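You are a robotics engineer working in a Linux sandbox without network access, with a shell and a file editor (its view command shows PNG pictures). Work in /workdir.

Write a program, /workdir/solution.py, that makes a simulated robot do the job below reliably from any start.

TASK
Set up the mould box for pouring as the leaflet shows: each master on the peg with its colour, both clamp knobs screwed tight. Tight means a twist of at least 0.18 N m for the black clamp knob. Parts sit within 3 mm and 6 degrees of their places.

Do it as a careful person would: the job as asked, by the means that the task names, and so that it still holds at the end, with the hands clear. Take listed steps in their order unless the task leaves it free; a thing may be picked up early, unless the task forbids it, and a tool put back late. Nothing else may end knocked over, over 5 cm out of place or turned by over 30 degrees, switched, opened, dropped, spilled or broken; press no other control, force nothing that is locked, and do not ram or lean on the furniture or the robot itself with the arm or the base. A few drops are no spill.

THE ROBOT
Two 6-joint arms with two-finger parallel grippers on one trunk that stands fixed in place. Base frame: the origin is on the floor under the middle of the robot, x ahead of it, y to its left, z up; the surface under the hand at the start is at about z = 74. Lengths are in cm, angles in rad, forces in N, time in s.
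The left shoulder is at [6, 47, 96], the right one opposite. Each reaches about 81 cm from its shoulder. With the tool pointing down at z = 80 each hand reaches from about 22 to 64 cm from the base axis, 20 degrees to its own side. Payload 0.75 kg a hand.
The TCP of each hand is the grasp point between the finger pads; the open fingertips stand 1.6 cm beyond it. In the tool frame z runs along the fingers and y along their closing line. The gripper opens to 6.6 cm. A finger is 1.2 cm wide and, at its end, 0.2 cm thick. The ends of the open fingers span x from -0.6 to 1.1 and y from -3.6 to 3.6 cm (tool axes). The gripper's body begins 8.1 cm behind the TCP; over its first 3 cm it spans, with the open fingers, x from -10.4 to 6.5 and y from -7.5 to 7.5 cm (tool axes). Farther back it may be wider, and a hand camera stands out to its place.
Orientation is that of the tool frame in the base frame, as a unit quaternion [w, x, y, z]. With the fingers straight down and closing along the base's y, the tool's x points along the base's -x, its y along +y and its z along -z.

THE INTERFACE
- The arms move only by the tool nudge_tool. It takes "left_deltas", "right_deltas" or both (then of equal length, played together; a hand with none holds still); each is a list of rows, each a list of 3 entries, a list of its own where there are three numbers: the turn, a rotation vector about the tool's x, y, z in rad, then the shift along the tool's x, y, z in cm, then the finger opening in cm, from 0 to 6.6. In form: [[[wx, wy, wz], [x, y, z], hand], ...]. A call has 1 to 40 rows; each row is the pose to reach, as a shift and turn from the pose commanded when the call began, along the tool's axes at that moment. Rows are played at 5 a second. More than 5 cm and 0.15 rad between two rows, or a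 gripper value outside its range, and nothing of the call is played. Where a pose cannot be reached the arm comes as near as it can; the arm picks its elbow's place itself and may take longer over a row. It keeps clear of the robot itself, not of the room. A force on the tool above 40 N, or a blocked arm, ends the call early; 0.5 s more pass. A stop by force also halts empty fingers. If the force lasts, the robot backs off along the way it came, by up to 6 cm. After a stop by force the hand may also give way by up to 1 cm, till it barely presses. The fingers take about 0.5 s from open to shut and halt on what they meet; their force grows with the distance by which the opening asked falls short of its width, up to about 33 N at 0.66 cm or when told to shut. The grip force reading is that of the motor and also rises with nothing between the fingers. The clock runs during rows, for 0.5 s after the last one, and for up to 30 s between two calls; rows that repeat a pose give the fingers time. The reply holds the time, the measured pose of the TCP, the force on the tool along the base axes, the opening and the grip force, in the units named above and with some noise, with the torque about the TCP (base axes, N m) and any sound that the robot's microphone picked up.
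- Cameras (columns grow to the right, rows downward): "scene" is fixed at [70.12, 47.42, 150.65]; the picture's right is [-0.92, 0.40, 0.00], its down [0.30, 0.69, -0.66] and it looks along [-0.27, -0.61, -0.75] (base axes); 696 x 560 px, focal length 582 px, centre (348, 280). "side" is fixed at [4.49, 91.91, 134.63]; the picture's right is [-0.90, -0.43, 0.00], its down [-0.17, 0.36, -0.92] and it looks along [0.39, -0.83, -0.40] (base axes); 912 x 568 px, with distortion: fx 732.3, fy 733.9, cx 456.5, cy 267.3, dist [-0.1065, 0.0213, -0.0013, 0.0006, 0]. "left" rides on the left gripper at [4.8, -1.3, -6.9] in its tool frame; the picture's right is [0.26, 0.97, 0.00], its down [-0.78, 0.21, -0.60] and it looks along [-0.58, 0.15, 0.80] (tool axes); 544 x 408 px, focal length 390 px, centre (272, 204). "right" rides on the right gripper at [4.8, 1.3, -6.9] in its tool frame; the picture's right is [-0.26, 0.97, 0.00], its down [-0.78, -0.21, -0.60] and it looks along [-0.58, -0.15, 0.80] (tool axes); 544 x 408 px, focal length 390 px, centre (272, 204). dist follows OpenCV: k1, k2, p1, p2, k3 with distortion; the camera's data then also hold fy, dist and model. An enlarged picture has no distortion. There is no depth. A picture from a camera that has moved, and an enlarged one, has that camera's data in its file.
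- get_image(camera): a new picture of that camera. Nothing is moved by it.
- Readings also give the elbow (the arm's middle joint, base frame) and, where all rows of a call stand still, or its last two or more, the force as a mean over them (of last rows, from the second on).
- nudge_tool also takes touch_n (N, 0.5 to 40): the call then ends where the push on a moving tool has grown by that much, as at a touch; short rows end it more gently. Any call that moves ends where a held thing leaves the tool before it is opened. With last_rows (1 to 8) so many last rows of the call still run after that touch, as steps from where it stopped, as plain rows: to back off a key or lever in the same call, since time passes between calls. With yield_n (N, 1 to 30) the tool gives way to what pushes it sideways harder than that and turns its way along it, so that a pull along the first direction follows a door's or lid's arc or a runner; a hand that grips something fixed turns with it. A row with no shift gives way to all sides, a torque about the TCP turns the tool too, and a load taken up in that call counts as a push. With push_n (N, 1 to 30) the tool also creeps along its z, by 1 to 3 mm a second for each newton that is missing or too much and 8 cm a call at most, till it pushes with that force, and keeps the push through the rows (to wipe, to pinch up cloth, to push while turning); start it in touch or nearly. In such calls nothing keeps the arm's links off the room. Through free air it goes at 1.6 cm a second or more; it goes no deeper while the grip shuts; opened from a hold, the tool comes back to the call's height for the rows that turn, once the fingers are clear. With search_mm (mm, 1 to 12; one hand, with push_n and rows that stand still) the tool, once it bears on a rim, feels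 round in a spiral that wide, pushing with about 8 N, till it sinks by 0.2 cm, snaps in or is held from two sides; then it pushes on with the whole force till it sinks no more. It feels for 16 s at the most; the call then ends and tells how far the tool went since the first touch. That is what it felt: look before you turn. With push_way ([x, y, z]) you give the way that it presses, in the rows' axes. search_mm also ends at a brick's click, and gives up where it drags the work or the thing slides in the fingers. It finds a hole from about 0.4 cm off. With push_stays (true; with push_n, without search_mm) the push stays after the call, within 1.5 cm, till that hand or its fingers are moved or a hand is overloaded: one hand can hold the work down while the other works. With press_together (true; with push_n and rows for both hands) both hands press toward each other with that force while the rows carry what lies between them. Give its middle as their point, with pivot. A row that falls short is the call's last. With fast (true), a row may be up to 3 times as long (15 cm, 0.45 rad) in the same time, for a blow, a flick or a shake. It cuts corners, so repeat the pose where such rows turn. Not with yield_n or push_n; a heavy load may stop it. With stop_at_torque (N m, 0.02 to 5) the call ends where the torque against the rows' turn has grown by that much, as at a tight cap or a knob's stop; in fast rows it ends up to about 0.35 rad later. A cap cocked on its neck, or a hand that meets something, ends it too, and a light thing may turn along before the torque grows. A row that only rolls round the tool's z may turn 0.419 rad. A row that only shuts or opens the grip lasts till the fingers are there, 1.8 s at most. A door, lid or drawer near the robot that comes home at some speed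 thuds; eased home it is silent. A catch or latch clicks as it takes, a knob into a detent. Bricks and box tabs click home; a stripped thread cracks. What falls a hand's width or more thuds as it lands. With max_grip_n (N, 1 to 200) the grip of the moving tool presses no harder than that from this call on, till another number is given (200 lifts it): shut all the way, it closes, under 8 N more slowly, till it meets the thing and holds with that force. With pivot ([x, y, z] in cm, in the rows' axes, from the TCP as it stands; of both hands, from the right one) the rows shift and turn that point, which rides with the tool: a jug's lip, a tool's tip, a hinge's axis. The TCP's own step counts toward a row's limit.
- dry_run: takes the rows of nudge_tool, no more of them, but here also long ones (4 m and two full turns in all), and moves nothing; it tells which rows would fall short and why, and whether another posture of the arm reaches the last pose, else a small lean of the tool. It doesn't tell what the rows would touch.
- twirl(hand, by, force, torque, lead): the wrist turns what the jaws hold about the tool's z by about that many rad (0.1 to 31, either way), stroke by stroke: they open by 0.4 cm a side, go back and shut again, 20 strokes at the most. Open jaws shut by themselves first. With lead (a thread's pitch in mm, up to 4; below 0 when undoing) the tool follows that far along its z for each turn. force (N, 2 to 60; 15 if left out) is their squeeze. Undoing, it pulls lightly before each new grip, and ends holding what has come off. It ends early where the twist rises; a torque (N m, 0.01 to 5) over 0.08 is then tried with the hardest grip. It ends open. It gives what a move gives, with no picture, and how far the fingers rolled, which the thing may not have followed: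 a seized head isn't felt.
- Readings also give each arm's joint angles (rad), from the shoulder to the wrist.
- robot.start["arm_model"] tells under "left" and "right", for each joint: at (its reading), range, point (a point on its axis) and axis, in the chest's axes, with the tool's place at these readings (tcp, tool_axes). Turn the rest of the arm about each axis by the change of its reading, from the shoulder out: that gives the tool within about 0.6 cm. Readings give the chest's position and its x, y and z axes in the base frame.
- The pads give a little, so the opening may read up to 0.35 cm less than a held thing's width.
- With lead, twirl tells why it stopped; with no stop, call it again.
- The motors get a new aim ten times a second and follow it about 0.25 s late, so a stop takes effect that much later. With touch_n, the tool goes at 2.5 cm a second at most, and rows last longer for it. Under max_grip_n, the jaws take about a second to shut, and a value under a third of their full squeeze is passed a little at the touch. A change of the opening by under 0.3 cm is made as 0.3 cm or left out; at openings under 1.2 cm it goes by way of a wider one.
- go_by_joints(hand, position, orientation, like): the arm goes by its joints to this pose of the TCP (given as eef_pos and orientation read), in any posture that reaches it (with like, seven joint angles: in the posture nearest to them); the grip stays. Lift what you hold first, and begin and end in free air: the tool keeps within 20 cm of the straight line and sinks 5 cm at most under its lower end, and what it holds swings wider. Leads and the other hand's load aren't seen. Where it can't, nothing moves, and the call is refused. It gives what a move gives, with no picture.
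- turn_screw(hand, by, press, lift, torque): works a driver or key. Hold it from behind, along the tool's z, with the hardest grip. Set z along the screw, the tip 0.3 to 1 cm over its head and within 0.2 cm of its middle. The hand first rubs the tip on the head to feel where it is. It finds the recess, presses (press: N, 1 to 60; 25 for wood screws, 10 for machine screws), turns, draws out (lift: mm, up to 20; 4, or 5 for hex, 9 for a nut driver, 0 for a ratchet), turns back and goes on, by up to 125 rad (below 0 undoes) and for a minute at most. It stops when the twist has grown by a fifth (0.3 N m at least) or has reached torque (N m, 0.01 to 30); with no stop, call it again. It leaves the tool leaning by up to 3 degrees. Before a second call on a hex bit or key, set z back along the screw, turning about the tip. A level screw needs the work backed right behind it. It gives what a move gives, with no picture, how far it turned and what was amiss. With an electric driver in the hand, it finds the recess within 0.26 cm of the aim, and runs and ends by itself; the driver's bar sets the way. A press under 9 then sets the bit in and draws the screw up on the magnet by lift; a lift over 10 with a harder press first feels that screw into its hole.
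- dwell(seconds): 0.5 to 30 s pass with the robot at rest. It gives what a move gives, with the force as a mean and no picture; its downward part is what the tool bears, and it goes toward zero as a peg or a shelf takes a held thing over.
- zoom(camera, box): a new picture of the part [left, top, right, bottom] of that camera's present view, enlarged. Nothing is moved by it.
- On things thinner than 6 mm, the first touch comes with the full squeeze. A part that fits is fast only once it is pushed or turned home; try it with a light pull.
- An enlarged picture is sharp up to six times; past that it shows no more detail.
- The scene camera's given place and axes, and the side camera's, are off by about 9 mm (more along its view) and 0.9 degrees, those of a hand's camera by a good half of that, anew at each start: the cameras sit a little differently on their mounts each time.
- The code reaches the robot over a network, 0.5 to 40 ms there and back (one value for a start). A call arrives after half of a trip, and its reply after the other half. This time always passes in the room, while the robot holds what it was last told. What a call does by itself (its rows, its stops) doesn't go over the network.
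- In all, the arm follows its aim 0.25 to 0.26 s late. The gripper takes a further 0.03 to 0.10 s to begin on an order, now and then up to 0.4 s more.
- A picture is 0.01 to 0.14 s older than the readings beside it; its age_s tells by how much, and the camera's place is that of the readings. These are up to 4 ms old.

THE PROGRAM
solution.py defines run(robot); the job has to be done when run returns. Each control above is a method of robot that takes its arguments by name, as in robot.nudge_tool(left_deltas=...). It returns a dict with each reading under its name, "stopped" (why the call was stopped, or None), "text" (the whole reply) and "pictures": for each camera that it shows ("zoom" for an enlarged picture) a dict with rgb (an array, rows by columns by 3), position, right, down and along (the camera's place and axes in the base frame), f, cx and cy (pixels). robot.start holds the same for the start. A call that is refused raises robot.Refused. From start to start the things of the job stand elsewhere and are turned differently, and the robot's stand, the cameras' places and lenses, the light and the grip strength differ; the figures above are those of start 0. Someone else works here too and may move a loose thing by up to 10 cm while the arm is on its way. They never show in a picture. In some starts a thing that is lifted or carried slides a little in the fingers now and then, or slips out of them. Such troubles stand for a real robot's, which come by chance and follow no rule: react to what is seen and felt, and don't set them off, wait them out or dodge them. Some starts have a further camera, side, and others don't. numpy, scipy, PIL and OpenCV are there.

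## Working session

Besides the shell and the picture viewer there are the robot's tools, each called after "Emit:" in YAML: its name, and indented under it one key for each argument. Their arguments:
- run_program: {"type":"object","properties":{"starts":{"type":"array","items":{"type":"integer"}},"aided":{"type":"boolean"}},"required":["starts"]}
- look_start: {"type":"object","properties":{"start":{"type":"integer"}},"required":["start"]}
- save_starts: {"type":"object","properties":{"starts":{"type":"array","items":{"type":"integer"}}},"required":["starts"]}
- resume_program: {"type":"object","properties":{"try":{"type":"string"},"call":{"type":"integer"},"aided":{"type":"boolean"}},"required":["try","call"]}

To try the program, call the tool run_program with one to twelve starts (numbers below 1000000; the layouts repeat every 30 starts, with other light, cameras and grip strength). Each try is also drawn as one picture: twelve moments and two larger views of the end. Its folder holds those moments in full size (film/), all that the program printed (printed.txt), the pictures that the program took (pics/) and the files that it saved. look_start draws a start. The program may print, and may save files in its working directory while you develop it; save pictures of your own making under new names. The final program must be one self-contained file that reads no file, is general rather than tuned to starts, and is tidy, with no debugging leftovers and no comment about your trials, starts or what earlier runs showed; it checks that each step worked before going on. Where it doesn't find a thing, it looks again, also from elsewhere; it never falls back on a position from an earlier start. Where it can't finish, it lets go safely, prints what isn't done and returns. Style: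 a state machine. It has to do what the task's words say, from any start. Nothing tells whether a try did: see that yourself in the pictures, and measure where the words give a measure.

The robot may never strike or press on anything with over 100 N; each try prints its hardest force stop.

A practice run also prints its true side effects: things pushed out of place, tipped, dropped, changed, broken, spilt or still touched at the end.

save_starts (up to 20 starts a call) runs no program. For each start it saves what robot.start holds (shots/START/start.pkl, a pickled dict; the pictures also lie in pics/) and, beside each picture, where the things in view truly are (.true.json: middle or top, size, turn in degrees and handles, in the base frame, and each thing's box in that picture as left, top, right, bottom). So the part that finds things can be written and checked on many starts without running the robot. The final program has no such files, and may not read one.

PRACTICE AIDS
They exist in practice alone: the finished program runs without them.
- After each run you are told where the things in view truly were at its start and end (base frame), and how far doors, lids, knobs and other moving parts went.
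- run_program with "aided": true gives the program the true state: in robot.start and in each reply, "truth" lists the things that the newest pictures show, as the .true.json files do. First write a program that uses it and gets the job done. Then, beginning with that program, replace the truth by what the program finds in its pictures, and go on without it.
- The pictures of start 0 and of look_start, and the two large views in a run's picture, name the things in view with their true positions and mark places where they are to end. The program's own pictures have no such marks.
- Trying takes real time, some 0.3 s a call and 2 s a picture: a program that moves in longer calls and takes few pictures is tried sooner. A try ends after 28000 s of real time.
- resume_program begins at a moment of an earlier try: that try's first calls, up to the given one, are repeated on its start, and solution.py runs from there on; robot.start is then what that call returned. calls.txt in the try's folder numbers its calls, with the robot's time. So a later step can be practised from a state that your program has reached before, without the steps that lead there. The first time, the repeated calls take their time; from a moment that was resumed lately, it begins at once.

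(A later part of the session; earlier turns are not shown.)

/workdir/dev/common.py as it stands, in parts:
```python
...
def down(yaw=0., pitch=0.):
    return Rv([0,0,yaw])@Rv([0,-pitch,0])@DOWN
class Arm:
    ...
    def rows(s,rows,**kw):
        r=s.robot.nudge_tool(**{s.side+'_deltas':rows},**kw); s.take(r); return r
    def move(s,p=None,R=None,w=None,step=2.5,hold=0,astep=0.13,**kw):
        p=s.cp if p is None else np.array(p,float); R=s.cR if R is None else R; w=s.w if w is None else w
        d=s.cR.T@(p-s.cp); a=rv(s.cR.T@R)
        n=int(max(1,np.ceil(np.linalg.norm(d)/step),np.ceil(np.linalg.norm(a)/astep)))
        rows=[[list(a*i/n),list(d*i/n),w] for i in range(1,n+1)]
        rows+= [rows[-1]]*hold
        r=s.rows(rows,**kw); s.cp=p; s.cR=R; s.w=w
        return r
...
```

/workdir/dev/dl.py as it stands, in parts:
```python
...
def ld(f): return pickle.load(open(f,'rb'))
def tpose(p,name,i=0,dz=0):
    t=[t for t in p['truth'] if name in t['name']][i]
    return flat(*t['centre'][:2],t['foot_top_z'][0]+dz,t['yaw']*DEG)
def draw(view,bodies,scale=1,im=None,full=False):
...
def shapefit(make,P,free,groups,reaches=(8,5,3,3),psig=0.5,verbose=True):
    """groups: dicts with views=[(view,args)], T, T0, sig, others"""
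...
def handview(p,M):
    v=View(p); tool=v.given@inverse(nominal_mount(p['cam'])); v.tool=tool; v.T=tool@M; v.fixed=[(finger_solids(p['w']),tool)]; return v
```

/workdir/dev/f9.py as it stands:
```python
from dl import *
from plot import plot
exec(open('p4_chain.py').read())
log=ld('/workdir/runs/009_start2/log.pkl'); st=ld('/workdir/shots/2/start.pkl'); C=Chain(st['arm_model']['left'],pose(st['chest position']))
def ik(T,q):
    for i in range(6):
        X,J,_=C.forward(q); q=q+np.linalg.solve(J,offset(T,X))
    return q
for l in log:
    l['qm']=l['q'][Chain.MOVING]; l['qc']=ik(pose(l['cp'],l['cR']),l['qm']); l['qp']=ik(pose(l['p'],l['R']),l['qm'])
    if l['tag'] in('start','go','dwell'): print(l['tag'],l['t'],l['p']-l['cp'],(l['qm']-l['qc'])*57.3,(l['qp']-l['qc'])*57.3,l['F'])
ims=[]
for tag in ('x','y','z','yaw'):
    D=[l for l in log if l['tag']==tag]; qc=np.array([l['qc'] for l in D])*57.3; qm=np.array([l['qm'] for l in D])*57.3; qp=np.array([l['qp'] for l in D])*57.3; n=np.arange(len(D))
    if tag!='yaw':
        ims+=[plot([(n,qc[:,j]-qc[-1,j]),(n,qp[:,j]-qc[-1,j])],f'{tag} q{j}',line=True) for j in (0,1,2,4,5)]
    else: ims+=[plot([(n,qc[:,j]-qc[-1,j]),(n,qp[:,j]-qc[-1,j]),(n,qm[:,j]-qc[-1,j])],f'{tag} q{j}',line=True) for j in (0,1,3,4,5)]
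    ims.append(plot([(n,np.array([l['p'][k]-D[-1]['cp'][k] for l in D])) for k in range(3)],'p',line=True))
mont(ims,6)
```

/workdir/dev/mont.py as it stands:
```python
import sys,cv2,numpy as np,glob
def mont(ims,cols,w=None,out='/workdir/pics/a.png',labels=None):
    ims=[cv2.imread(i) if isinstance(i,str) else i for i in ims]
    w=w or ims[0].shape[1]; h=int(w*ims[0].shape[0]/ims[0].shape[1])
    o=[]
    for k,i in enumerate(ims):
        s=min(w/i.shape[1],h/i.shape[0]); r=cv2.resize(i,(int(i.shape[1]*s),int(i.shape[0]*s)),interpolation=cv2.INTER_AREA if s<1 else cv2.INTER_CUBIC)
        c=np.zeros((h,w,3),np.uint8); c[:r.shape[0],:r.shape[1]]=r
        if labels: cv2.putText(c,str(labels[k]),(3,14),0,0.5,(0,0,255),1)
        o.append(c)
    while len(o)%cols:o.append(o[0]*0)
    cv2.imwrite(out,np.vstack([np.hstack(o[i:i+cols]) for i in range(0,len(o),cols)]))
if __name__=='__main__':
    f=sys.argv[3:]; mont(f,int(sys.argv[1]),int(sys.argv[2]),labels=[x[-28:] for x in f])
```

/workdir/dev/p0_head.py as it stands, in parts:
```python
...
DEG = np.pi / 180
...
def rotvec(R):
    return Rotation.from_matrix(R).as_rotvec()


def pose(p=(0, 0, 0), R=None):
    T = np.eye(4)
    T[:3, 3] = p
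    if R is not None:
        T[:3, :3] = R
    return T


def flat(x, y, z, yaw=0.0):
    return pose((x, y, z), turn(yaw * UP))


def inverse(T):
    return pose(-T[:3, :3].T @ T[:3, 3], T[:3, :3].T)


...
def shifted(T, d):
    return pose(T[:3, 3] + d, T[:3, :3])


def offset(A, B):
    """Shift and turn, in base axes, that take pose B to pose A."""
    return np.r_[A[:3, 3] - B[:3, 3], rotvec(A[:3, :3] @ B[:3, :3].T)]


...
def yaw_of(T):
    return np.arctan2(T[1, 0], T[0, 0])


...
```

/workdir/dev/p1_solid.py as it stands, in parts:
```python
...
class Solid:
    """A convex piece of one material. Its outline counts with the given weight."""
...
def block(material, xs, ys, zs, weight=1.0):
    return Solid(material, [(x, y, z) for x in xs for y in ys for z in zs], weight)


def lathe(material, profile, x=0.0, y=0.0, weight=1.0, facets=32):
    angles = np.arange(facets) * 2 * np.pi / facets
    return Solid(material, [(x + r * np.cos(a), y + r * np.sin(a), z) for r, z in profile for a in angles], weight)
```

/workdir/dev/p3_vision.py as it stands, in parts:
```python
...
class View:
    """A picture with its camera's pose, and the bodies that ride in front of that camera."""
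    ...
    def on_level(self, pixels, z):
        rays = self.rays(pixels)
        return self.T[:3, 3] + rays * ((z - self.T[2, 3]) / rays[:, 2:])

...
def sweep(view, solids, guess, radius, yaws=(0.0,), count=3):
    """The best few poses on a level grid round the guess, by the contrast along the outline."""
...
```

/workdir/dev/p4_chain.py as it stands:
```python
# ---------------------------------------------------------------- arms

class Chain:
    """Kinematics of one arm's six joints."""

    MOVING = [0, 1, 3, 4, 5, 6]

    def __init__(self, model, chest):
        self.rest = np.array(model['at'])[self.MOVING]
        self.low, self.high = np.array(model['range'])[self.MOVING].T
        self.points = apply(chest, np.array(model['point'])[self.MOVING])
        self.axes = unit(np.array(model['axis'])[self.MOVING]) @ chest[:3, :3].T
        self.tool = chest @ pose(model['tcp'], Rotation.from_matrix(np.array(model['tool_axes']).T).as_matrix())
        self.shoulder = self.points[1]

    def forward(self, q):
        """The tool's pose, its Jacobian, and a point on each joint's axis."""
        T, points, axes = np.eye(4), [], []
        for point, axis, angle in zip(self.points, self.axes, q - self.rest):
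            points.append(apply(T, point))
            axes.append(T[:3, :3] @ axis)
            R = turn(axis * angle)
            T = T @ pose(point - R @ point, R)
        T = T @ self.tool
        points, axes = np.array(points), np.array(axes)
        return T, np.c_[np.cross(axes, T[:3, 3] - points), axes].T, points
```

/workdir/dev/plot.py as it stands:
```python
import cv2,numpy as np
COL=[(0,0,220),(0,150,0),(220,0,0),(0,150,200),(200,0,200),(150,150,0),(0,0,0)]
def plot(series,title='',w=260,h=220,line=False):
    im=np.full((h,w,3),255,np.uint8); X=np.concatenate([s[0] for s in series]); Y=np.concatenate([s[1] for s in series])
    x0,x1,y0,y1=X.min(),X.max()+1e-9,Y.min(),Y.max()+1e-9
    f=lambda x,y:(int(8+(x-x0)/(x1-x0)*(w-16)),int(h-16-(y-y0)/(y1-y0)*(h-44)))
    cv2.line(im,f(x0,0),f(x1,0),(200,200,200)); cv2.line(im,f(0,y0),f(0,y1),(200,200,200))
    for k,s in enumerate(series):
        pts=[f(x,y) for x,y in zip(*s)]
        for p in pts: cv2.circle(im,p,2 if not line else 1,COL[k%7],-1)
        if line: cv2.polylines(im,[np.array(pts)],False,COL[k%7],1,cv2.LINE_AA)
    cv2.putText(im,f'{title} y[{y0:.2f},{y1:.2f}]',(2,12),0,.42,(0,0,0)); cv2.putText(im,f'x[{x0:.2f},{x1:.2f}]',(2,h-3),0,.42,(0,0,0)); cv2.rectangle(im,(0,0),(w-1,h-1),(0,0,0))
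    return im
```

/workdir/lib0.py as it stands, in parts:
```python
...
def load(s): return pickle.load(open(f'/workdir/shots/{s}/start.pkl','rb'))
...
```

View /workdir/pics/a.png

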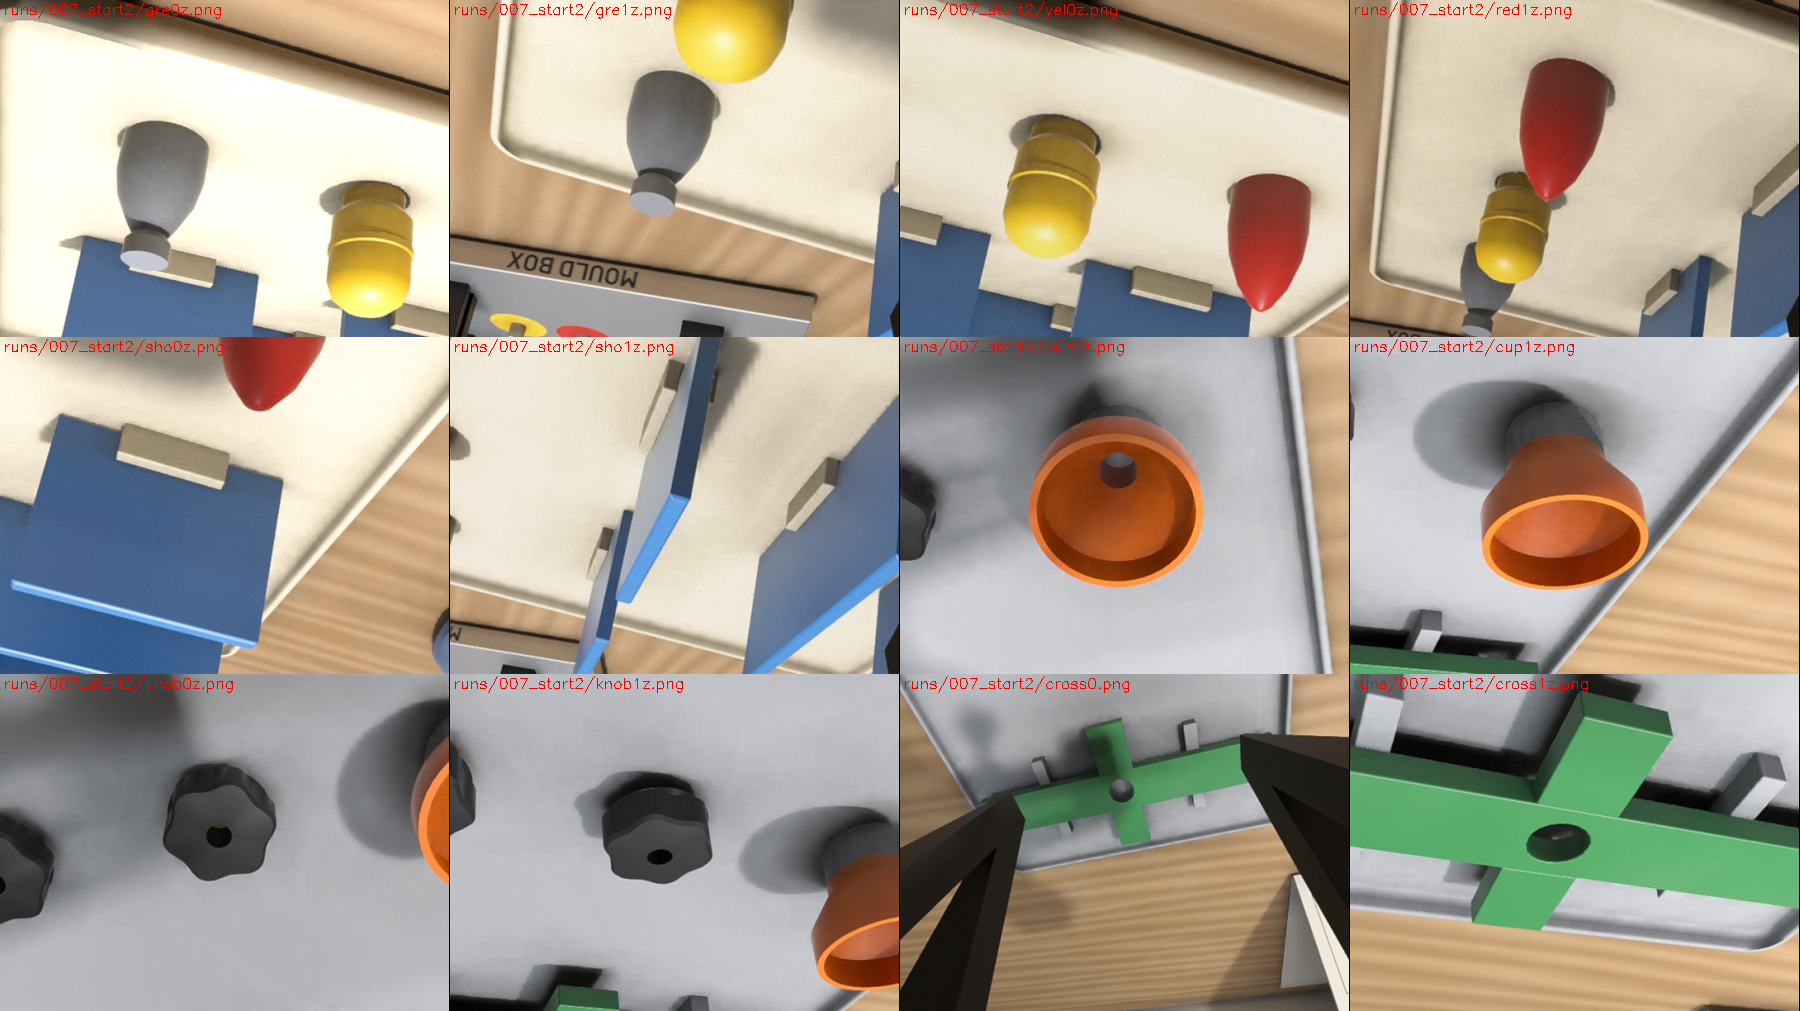

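```bash
cd /workdir/dev; cat > shapes2.py <<'E'
def prof(P,pre,zs): return [(P[f'{pre}{i}'],z) for i,z in enumerate(zs)]
def frusta(m,pr,**k): return [lathe(m,[a,b],**k) for a,b in zip(pr,pr[1:])]
ZR=[0,0.9,1.5,2.1,2.6,3.0,3.3]
def red(P): return frusta('red',prof(P,'r',ZR)+[(P['rt'],P['h'])])
PR=dict(r0=1.15,r1=1.15,r2=1.1,r3=.93,r4=.72,r5=.5,r6=.3,rt=.06,h=3.6)
def yellow(P): return frusta('yellow',[(P['f'],0),(P['f'],P['hf']),(P['b'],P['hb']),(P['b'],P['hc']),(P['d1'],3.0),(P['d2'],3.3),(P['d3'],P['h']-.08),(0.05,P['h'])])
PY=dict(f=.95,hf=.55,b=1.12,hb=.8,hc=2.6,d1=1.0,d2=.73,d3=.4,h=3.55)
def grey(P): return frusta('grey',prof(P,'r',[0,.7,1.4,2.0,2.5])+[(P['n'],P['hn']),(P['c'],P['hc']),(P['c'],P['h'])])
PG=dict(r0=1.2,r1=1.18,r2=1.08,r3=.85,r4=.58,n=.42,hn=2.8,c=.52,hc=3.0,h=3.5)
def cup(P): return frusta('orange',[(P['a'],P['za']),(P['a'],P['zb']),(P['r'],P['zc']),(P['r'],3.6)])
PC=dict(a=1.2,za=1.1,zb=1.3,r=2.1,zc=2.8)
def knob(P):
    S=[lathe('black',[(P['f'],0),(P['f'],P['hf'])]),lathe('black',[(P['v'],P['hf']),(P['v'],P['h'])])]
    for k in range(3):
        pts=[(r*np.cos(a+k*np.pi/3+s),r*np.sin(a+k*np.pi/3+s),z) for s in (0,np.pi) for a,r in ((-.4,P['l3']),(-.22,P['l2']),(-.08,P['l1']),(.08,P['l1']),(.22,P['l2']),(.4,P['l3'])) for z in (P['hf'],P['h'])]
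        S.append(Solid('black',pts))
    return S
PK=dict(f=1.1,hf=.5,v=1.25,h=1.6,l1=1.45,l2=1.39,l3=1.28)
def cross(P): return [block('green',(-P['l'],P['l']),(-P['w'],P['w']),(0,P['h'])),block('green',(-P['v'],P['v']),(-P['m'],P['m']),(0,P['h']))]
PX=dict(l=9.7,w=1.4,v=1.1,m=4.4,h=.8)
def wall(P,k): return [block('blue',(-P[k],P[k]),(-P['t'],P['t']),(0,P['h']))]
PW=dict(long=5.45,short=3.25,t=.25,h=5.2)
E
cat > f10.py <<'E'
from dl import *
exec(open('shapes2.py').read())
out,MM=ld('bf2.pkl'); ims=[]; res={}
def hv(f):
    p=ld(f); s=int(f.split('start')[1].split('/')[0]); return p,handview(p,pose((.19,0,0))@MM[s,p['cam'][0]])
for name,make,P,files in (('red nose',red,PR,'red?z'),('yellow tank',yellow,PY,'yel?z'),('grey noz',grey,PG,'gre?z'),('cup',cup,PC,'cup?z'),('knob',knob,PK,'knob?z'),('cross',cross,PX,'cross?')):
    groups=[]
    for f in sorted(glob.glob(f'/workdir/runs/007_*/{files}.pkl')):
        p,v=hv(f); v.fixed=[(S,T@pose((.19,0,0))) for S,T in v.fixed]; T0=tpose(p,name); S=make(P)
        yaws=(0,.26,.52,.78) if name=='knob' else (-.06,0,.06) if name=='cross' else (0,)
        sig=[.7,.7,.15,.012,.012,.5 if name in('knob','cross') else .001]
        F=max([Fit([v],S,T,sig,reaches=(25,12,6,4)) for T in sweep(v,S,T0,1.8,yaws,3)],key=lambda F:F.support)
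        groups.append(dict(views=[(v,())],T=F.T,T0=pose([*F.T[:2,3],T0[2,3]],flat(0,0,0,yaw_of(F.T))[:3,:3]),sig=sig))
    print(name,len(groups)); P=shapefit(make,P,list(P),groups,reaches=(10,6,4,3),psig=.15,verbose=False); res[name]=P
    for g in groups[1:3]: ims.append(draw(g['views'][0][0],[(make(P),g['T'])]))
mont(ims,4,450); pickle.dump(res,open('shapes2.pkl','wb'))
E
python3 f10.py
```

```text
red nose 6
r0=1.142, r1=1.137, r2=1.079, r3=0.928, r4=0.750, r5=0.537, r6=0.348, rt=0.155(±0.05), h=3.486(±0.04)
yellow tank 6
f=0.910, hf=0.485(±0.07), b=1.121, hb=0.751, hc=2.590(±0.02), d1=0.988, d2=0.659, d3=0.587(±0.03), h=3.424(±0.02)
grey noz 6
r0=1.154, r1=1.186, r2=1.113, r3=0.894, r4=0.623, n=0.443(±0.02), hn=2.775(±0.03), c=0.596, hc=2.975(±0.02), h=3.501(±0.02)
cup 9
a=1.341, za=1.169(±0.02), zb=1.494(±0.03), r=2.097, zc=2.645
knob 9
f=1.226, hf=0.675(±0.02), v=1.298, h=1.521(±0.02), l1=1.482, l2=1.414, l3=1.316
cross 9
l=9.730(±0.03), w=1.400, v=1.090, m=4.410, h=0.752
```

View /workdir/pics/a.png

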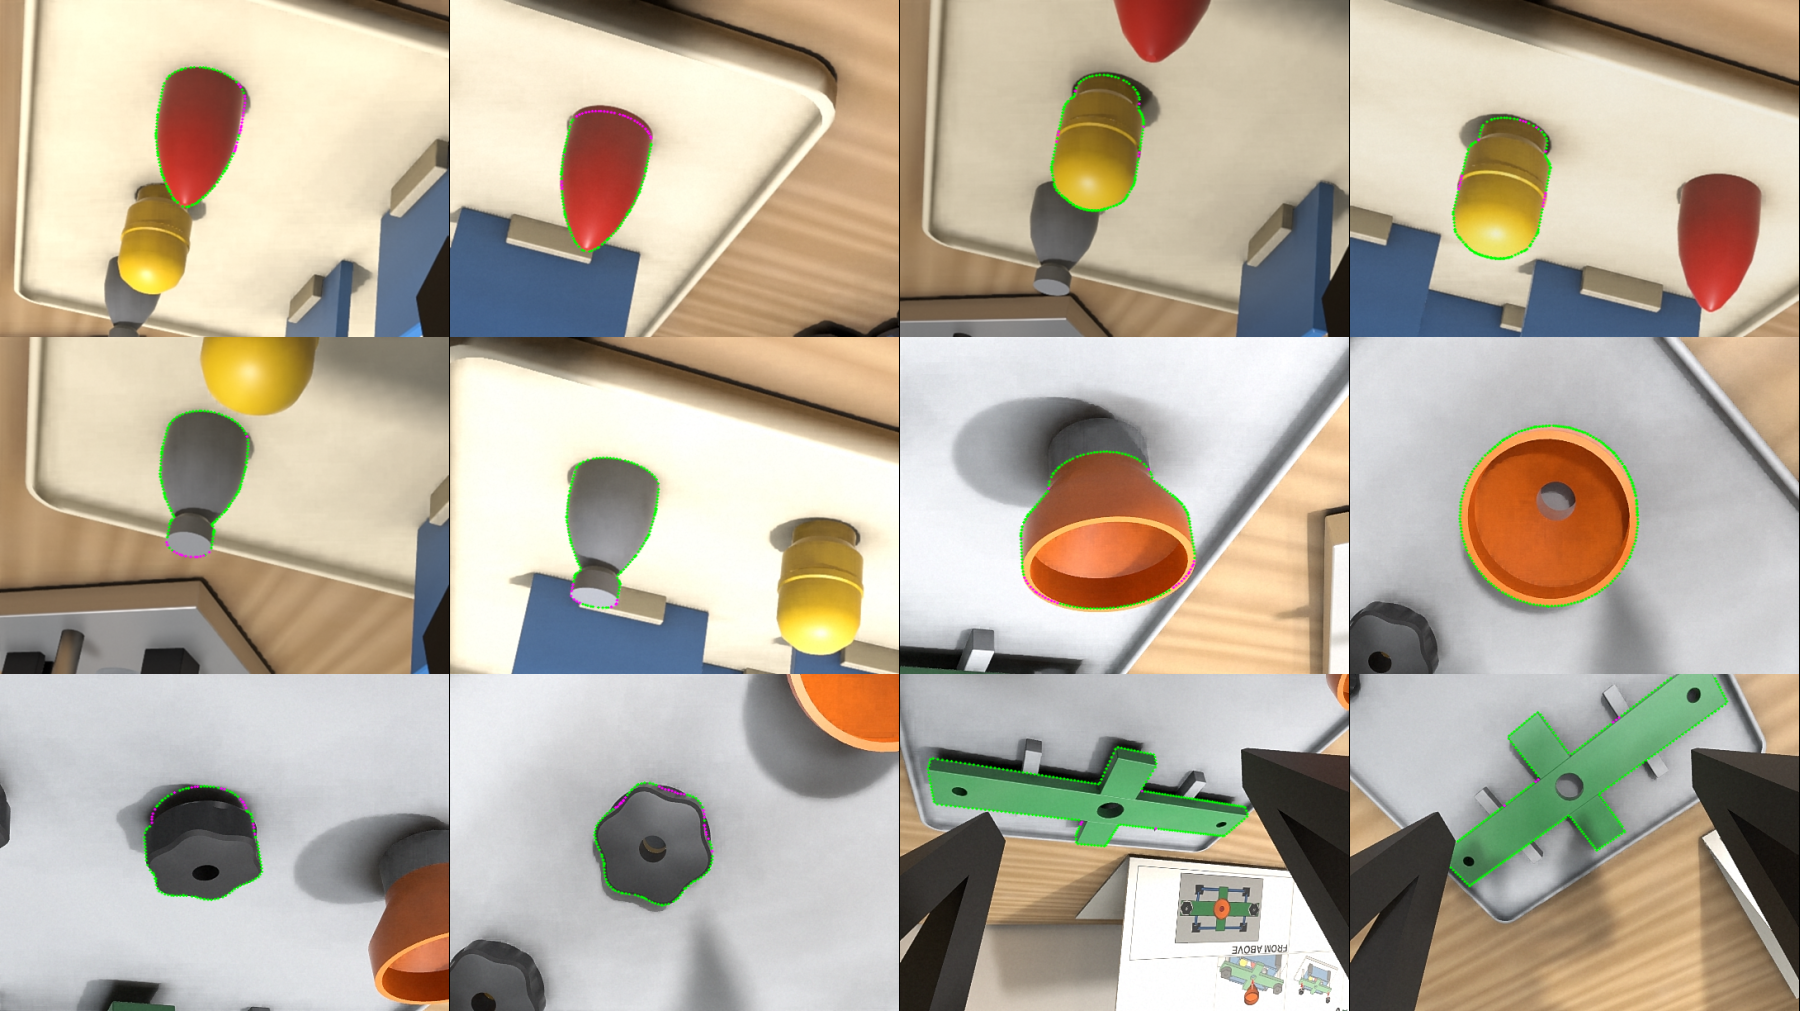

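```bash
cd /workdir/dev; cat >> p4_chain.py <<'E'

    def near(self, T, q):
        """Joint angles for a pose, by Newton's method from q."""
        for _ in range(8):
            X, J, _ = self.forward(q)
            step = np.linalg.solve(J, offset(T, X))
            q = q + step * min(1, 0.5 / (np.abs(step).max() + 1e-12))
            if np.abs(step).max() < 1e-6:
                break
        return q
E
cat > t6.py <<'E'
def run(robot):
    L=Arm(robot,'left'); Rr=Arm(robot,'right'); log=[]; rng=np.random.default_rng(0)
    C=Chain(robot.start['arm_model']['left'],pose(robot.start['chest position']))
    Rr.move([28,-35,103],down())
    D=np.array([.17,.7,.42,.2,.25,.3])*DEG
    def T(): return pose(L.p,L.R)
    def q(): return C.near(T(),L.q[Chain.MOVING])
    def play(qs):
        A=pose(L.cp,L.cR); rows=[]
        for x in qs:
            X=C.forward(x)[0]; d=inverse(A)@X; rows.append([list(rotvec(d[:3,:3])),list(d[:3,3]),6.6])
        L.rows(rows); L.cp=X[:3,3]; L.cR=X[:3,:3]
    for k in range(8):
        G=pose([33+rng.normal()*3,2+rng.normal()*2,82],down(rng.uniform(-2,0)))
        for mode in 'AB':
            L.move(G[:3,3]+[1,1,8],G[:3,:3]); L.move(G[:3,3]+[0,0,2]); qg=C.near(G,q()); E=[]
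            qc=C.near(pose(L.cp,L.cR),q())
            if mode=='A':
                s=np.clip(qc-q(),-D,D)
                for i in range(10):
                    q0=q(); dq=qg-q0; act=np.abs(dq)>0.03*DEG
                    step=np.where(act,dq+np.sign(dq)*np.maximum(0,.8*D-np.sign(dq)*s),0)
                    qc=qc+step; play([qc]); s=np.clip(s+step-(q()-q0),-D,D); E.append(offset(T(),G))
            else:
                qu=C.near(shifted(G,[0,0,2]),qg); d=qu-qg; d=np.sign(d+1e-9)*np.maximum(np.abs(d),3.5*D); qc=qg-np.sign(d)*D
                for i in range(6):
                    play([qc+d,qc+d,qc+d/2,qc,qc]); E.append(offset(T(),G)); qc=qc+(qg-q())
            E=np.array(E); log.append((mode,E))
            print(mode,'xy',np.hypot(E[:,0],E[:,1]),'z',np.abs(E[3:,2]).max().round(2),'yaw',np.abs(E[3:,5]*57).mean().round(2))
    pickle.dump(log,open('log.pkl','wb'))
E
cat p0_head.py p4_chain.py common.py t6.py > ../solution.py
```

```text
(no output)
```

Emit:
run_program:
  starts: [2]

```text
start 2: the program ran to its end; ended at 184 s after 161 calls; force stops 0; side effects: none; picture: runs/010_start2/film.png
truly, at the start (base frame, cm): mould box base middle [48.6, -13.5, 78.4], turned -166.0 degrees; grey nozzle master middle [48.0, 5.8, 76.1], turned -90.0 degrees; red nose master middle [48.0, 18.2, 76.2], turned -90.0 degrees; yellow tank master middle [48.0, 12.0, 76.2], turned -90.0 degrees; long mould wall middle [66.0, 15.5, 77.0], turned -90.0 degrees; short mould wall middle [55.5, 17.5, 77.0], turned -90.0 degrees; long mould wall middle [61.0, 15.5, 77.0], turned -90.0 degrees; short mould wall middle [55.5, 7.5, 77.0], turned -90.0 degrees; green clamp cross middle [61.0, -42.8, 75.7], turned -89.0 degrees; orange pouring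 cup middle [48.0, -37.0, 76.3], turned -89.0 degrees; black clamp knob middle [48.0, -43.8, 75.2], turned -89.0 degrees; black clamp knob middle [48.1, -50.0, 75.2], turned -89.0 degrees; grey mould tray middle [54.0, -42.9, 74.8], turned -89.0 degrees; cream mould tray middle [56.0, 12.0, 74.7], turned -90.0 degrees
truly, at the end (base frame, cm): mould box base middle [48.6, -13.5, 78.4], turned -166.0 degrees; grey nozzle master middle [48.0, 5.8, 76.1], turned -90.0 degrees; red nose master middle [48.0, 18.2, 76.2], turned -90.0 degrees; yellow tank master middle [48.0, 12.0, 76.2], turned -90.0 degrees; long mould wall middle [66.0, 15.5, 77.0], turned -90.0 degrees; short mould wall middle [55.5, 17.5, 77.0], turned -90.0 degrees; long mould wall middle [61.0, 15.5, 77.0], turned -90.0 degrees; short mould wall middle [55.5, 7.5, 77.0], turned -90.0 degrees; green clamp cross middle [61.0, -42.8, 75.7], turned -89.0 degrees; orange pouring cup middle [48.0, -37.0, 76.3], turned -89.0 degrees; black clamp knob middle [48.0, -43.8, 75.2], turned -89.0 degrees; black clamp knob middle [48.1, -50.0, 75.2], turned -89.0 degrees; cream mould tray middle [56.0, 12.0, 74.7], turned -90.0 degrees; grey mould tray middle [54.0, -42.9, 74.8], turned -89.0 degrees; blue t-shirt middle [53.7, 40.8, 78.6], its own corners (two of the hem, then the upper outer ends) [[54.3, 43.5, 78.6], [44.5, 39.6, 74.1], [52.2, 43.3, 74.1], [60.3, 29.2, 74.1]], the middle of its top edge [52.7, 37.7, 74.7], 12% lying open
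A xy [0.36 0.14 0.22 0.19 0.1  0.24 0.08 0.1  0.1  0.09] z 0.3 yaw 0.14
B xy [0.23 0.13 0.24 0.13 0.14 0.16] z 0.06 yaw 0.12
A xy [0.1  0.11 0.15 0.11 0.04 0.11 0.05 0.1  0.14 0.13] z 0.27 yaw 0.16
B xy [0.05 0.22 0.16 0.09 0.15 0.04] z 0.27 yaw 0.13
A xy [0.14 0.07 0.03 0.09 0.04 0.16 0.14 0.44 0.06 0.22] z 0.2 yaw 0.14
B xy [0.19 0.37 0.25 0.05 0.07 0.07] z 0.16 yaw 0.15
A xy [0.19 0.21 0.18 0.2  0.04 0.12 0.29 0.36 0.36 0.05] z 0.44 yaw 0.11
B xy [0.11 0.14 0.12 0.11 0.08 0.16] z 0.07 yaw 0.23
A xy [0.14 0.22 0.14 0.04 0.02 0.14 0.15 0.15 0.14 0.1 ] z 0.15 yaw 0.13
B xy [0.06 0.09 0.08 0.16 0.17 0.08] z 0.22 yaw 0.09
A xy [0.27 0.31 0.07 0.04 0.08 0.11 0.22 0.09 0.18 0.16] z 0.19 yaw 0.08
B xy [0.02 0.25 0.14 0.17 0.32 0.2 ] z 0.26 yaw 0.32
A xy [0.13 0.2  0.07 0.08 0.07 0.05 0.09 0.1  0.09 0.19] z 0.26 yaw 0.05
B xy [0.14 0.24 0.05 0.11 0.06 0.3 ] z 0.12 yaw 0.03
A xy [0.25 0.1  0.1  0.07 0.2  0.08 0.07 0.05 0.04 0.04] z 0.31 yaw 0.19
B xy [0.1  0.14 0.25 0.11 0.13 0.13] z 0.34 yaw 0.23
```

```bash
cd /workdir/dev; cat >> f9.py <<'E'
print()
ims=[]
for j in (0,1,2,4,5):
    S=[]
    for tag in ('x','y','z','yaw'):
        D=[l for l in log if l['tag']==tag]; qc=np.array([l['qc'][j] for l in D])*57.3; qp=np.array([l['qp'][j] for l in D])*57.3
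        S.append((qp-log[2]['qc'][j]*57.3,qc-qp))
    ims.append(plot(S,f'lag vs q{j}',w=520,h=380,line=True))
mont(ims,3)
E
python3 f9.py >/dev/null
```

```text
(no output)
```

View /workdir/pics/a.png

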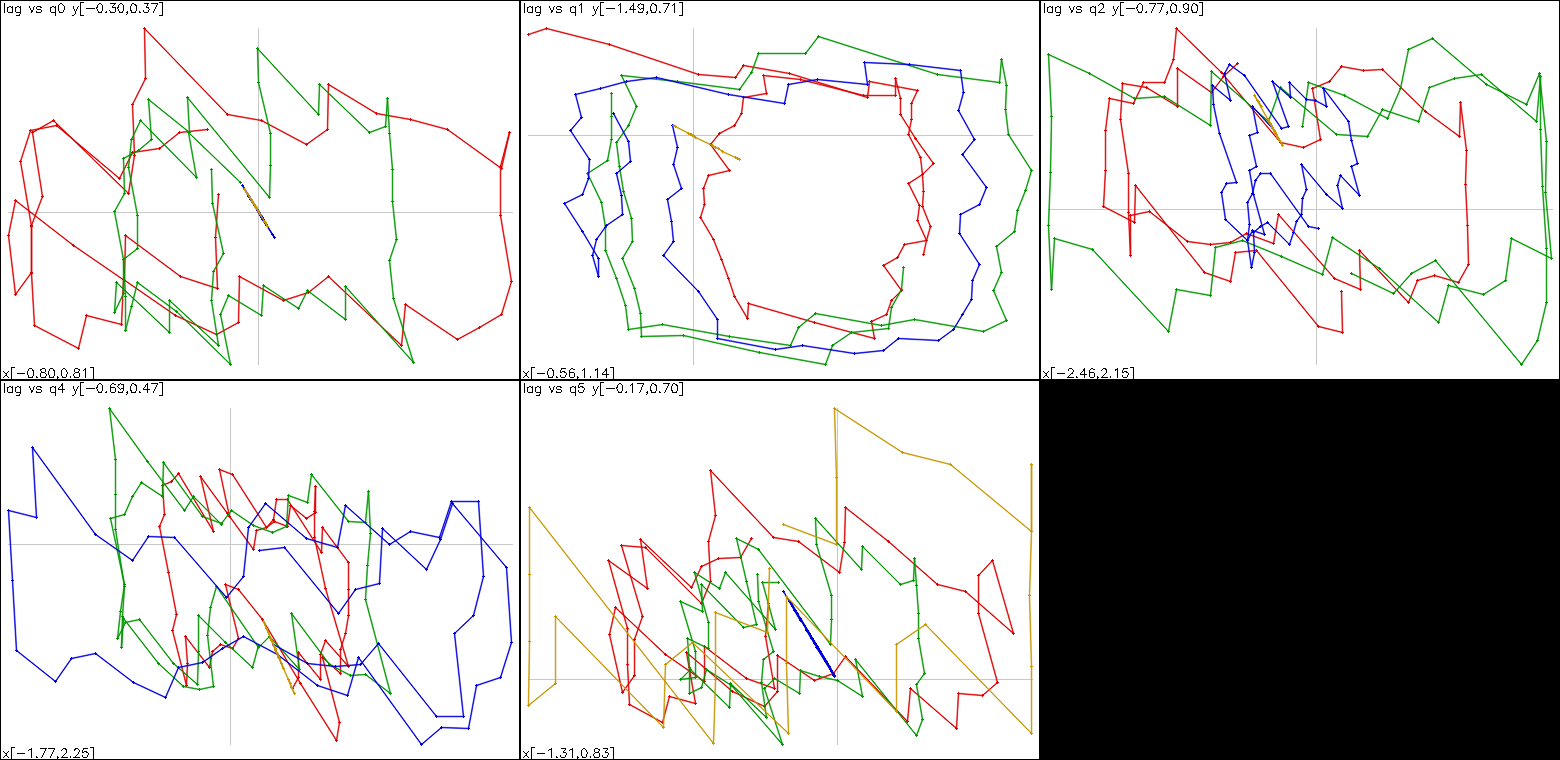

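```bash
cd /workdir/dev; head -5 ../runs/010_start2/calls.txt; python3 - <<'E'
import pickle,numpy as np
np.set_printoptions(precision=7)
p=pickle.load(open('/workdir/runs/007_start2/r03.pkl','rb')); print(p['position'],p['right'],p['along'],p['f'])
p=pickle.load(open('/workdir/runs/007_start2/cup0z.pkl','rb')); print(p['position'],p['right'],p['along'],p['f'],p['cx'])
E
cd /workdir; python3 dev/mont.py 4 450 runs/008_start17/s*_{0,2,5,7}.png; python3 - <<'E'
import sys; sys.path.insert(0,'/workdir/dev')
from dl import *
for s in (0,1,7):
    st=ld(f'/workdir/shots/{s}/start.pkl'); v=View(st['pictures']['scene'])
    if s==0: print(v.on_level(np.array([[345,50],[696,435],[560,295],[20,125]]),74))
E
```

```text
1 2.0 s nudge_tool
2 5.5 s nudge_tool
3 6.7 s nudge_tool
4 7.4 s nudge_tool
5 8.2 s nudge_tool
[ 53.46 -26.45  99.98] [-0.9015 -0.4276 -0.0659] [-0.2461  0.632  -0.7348] 390.4
[ 38.24 -34.27  95.2 ] [ 0.2595  0.9658 -0.0038] [ 0.5646 -0.1549 -0.8107] 976.1 273.2
[[ 10.18 -90.71  74.  ]
 [  9.34  32.31  74.  ]
 [ 10.85   3.28  74.  ]
 [ 92.7  -88.35  74.  ]]
```

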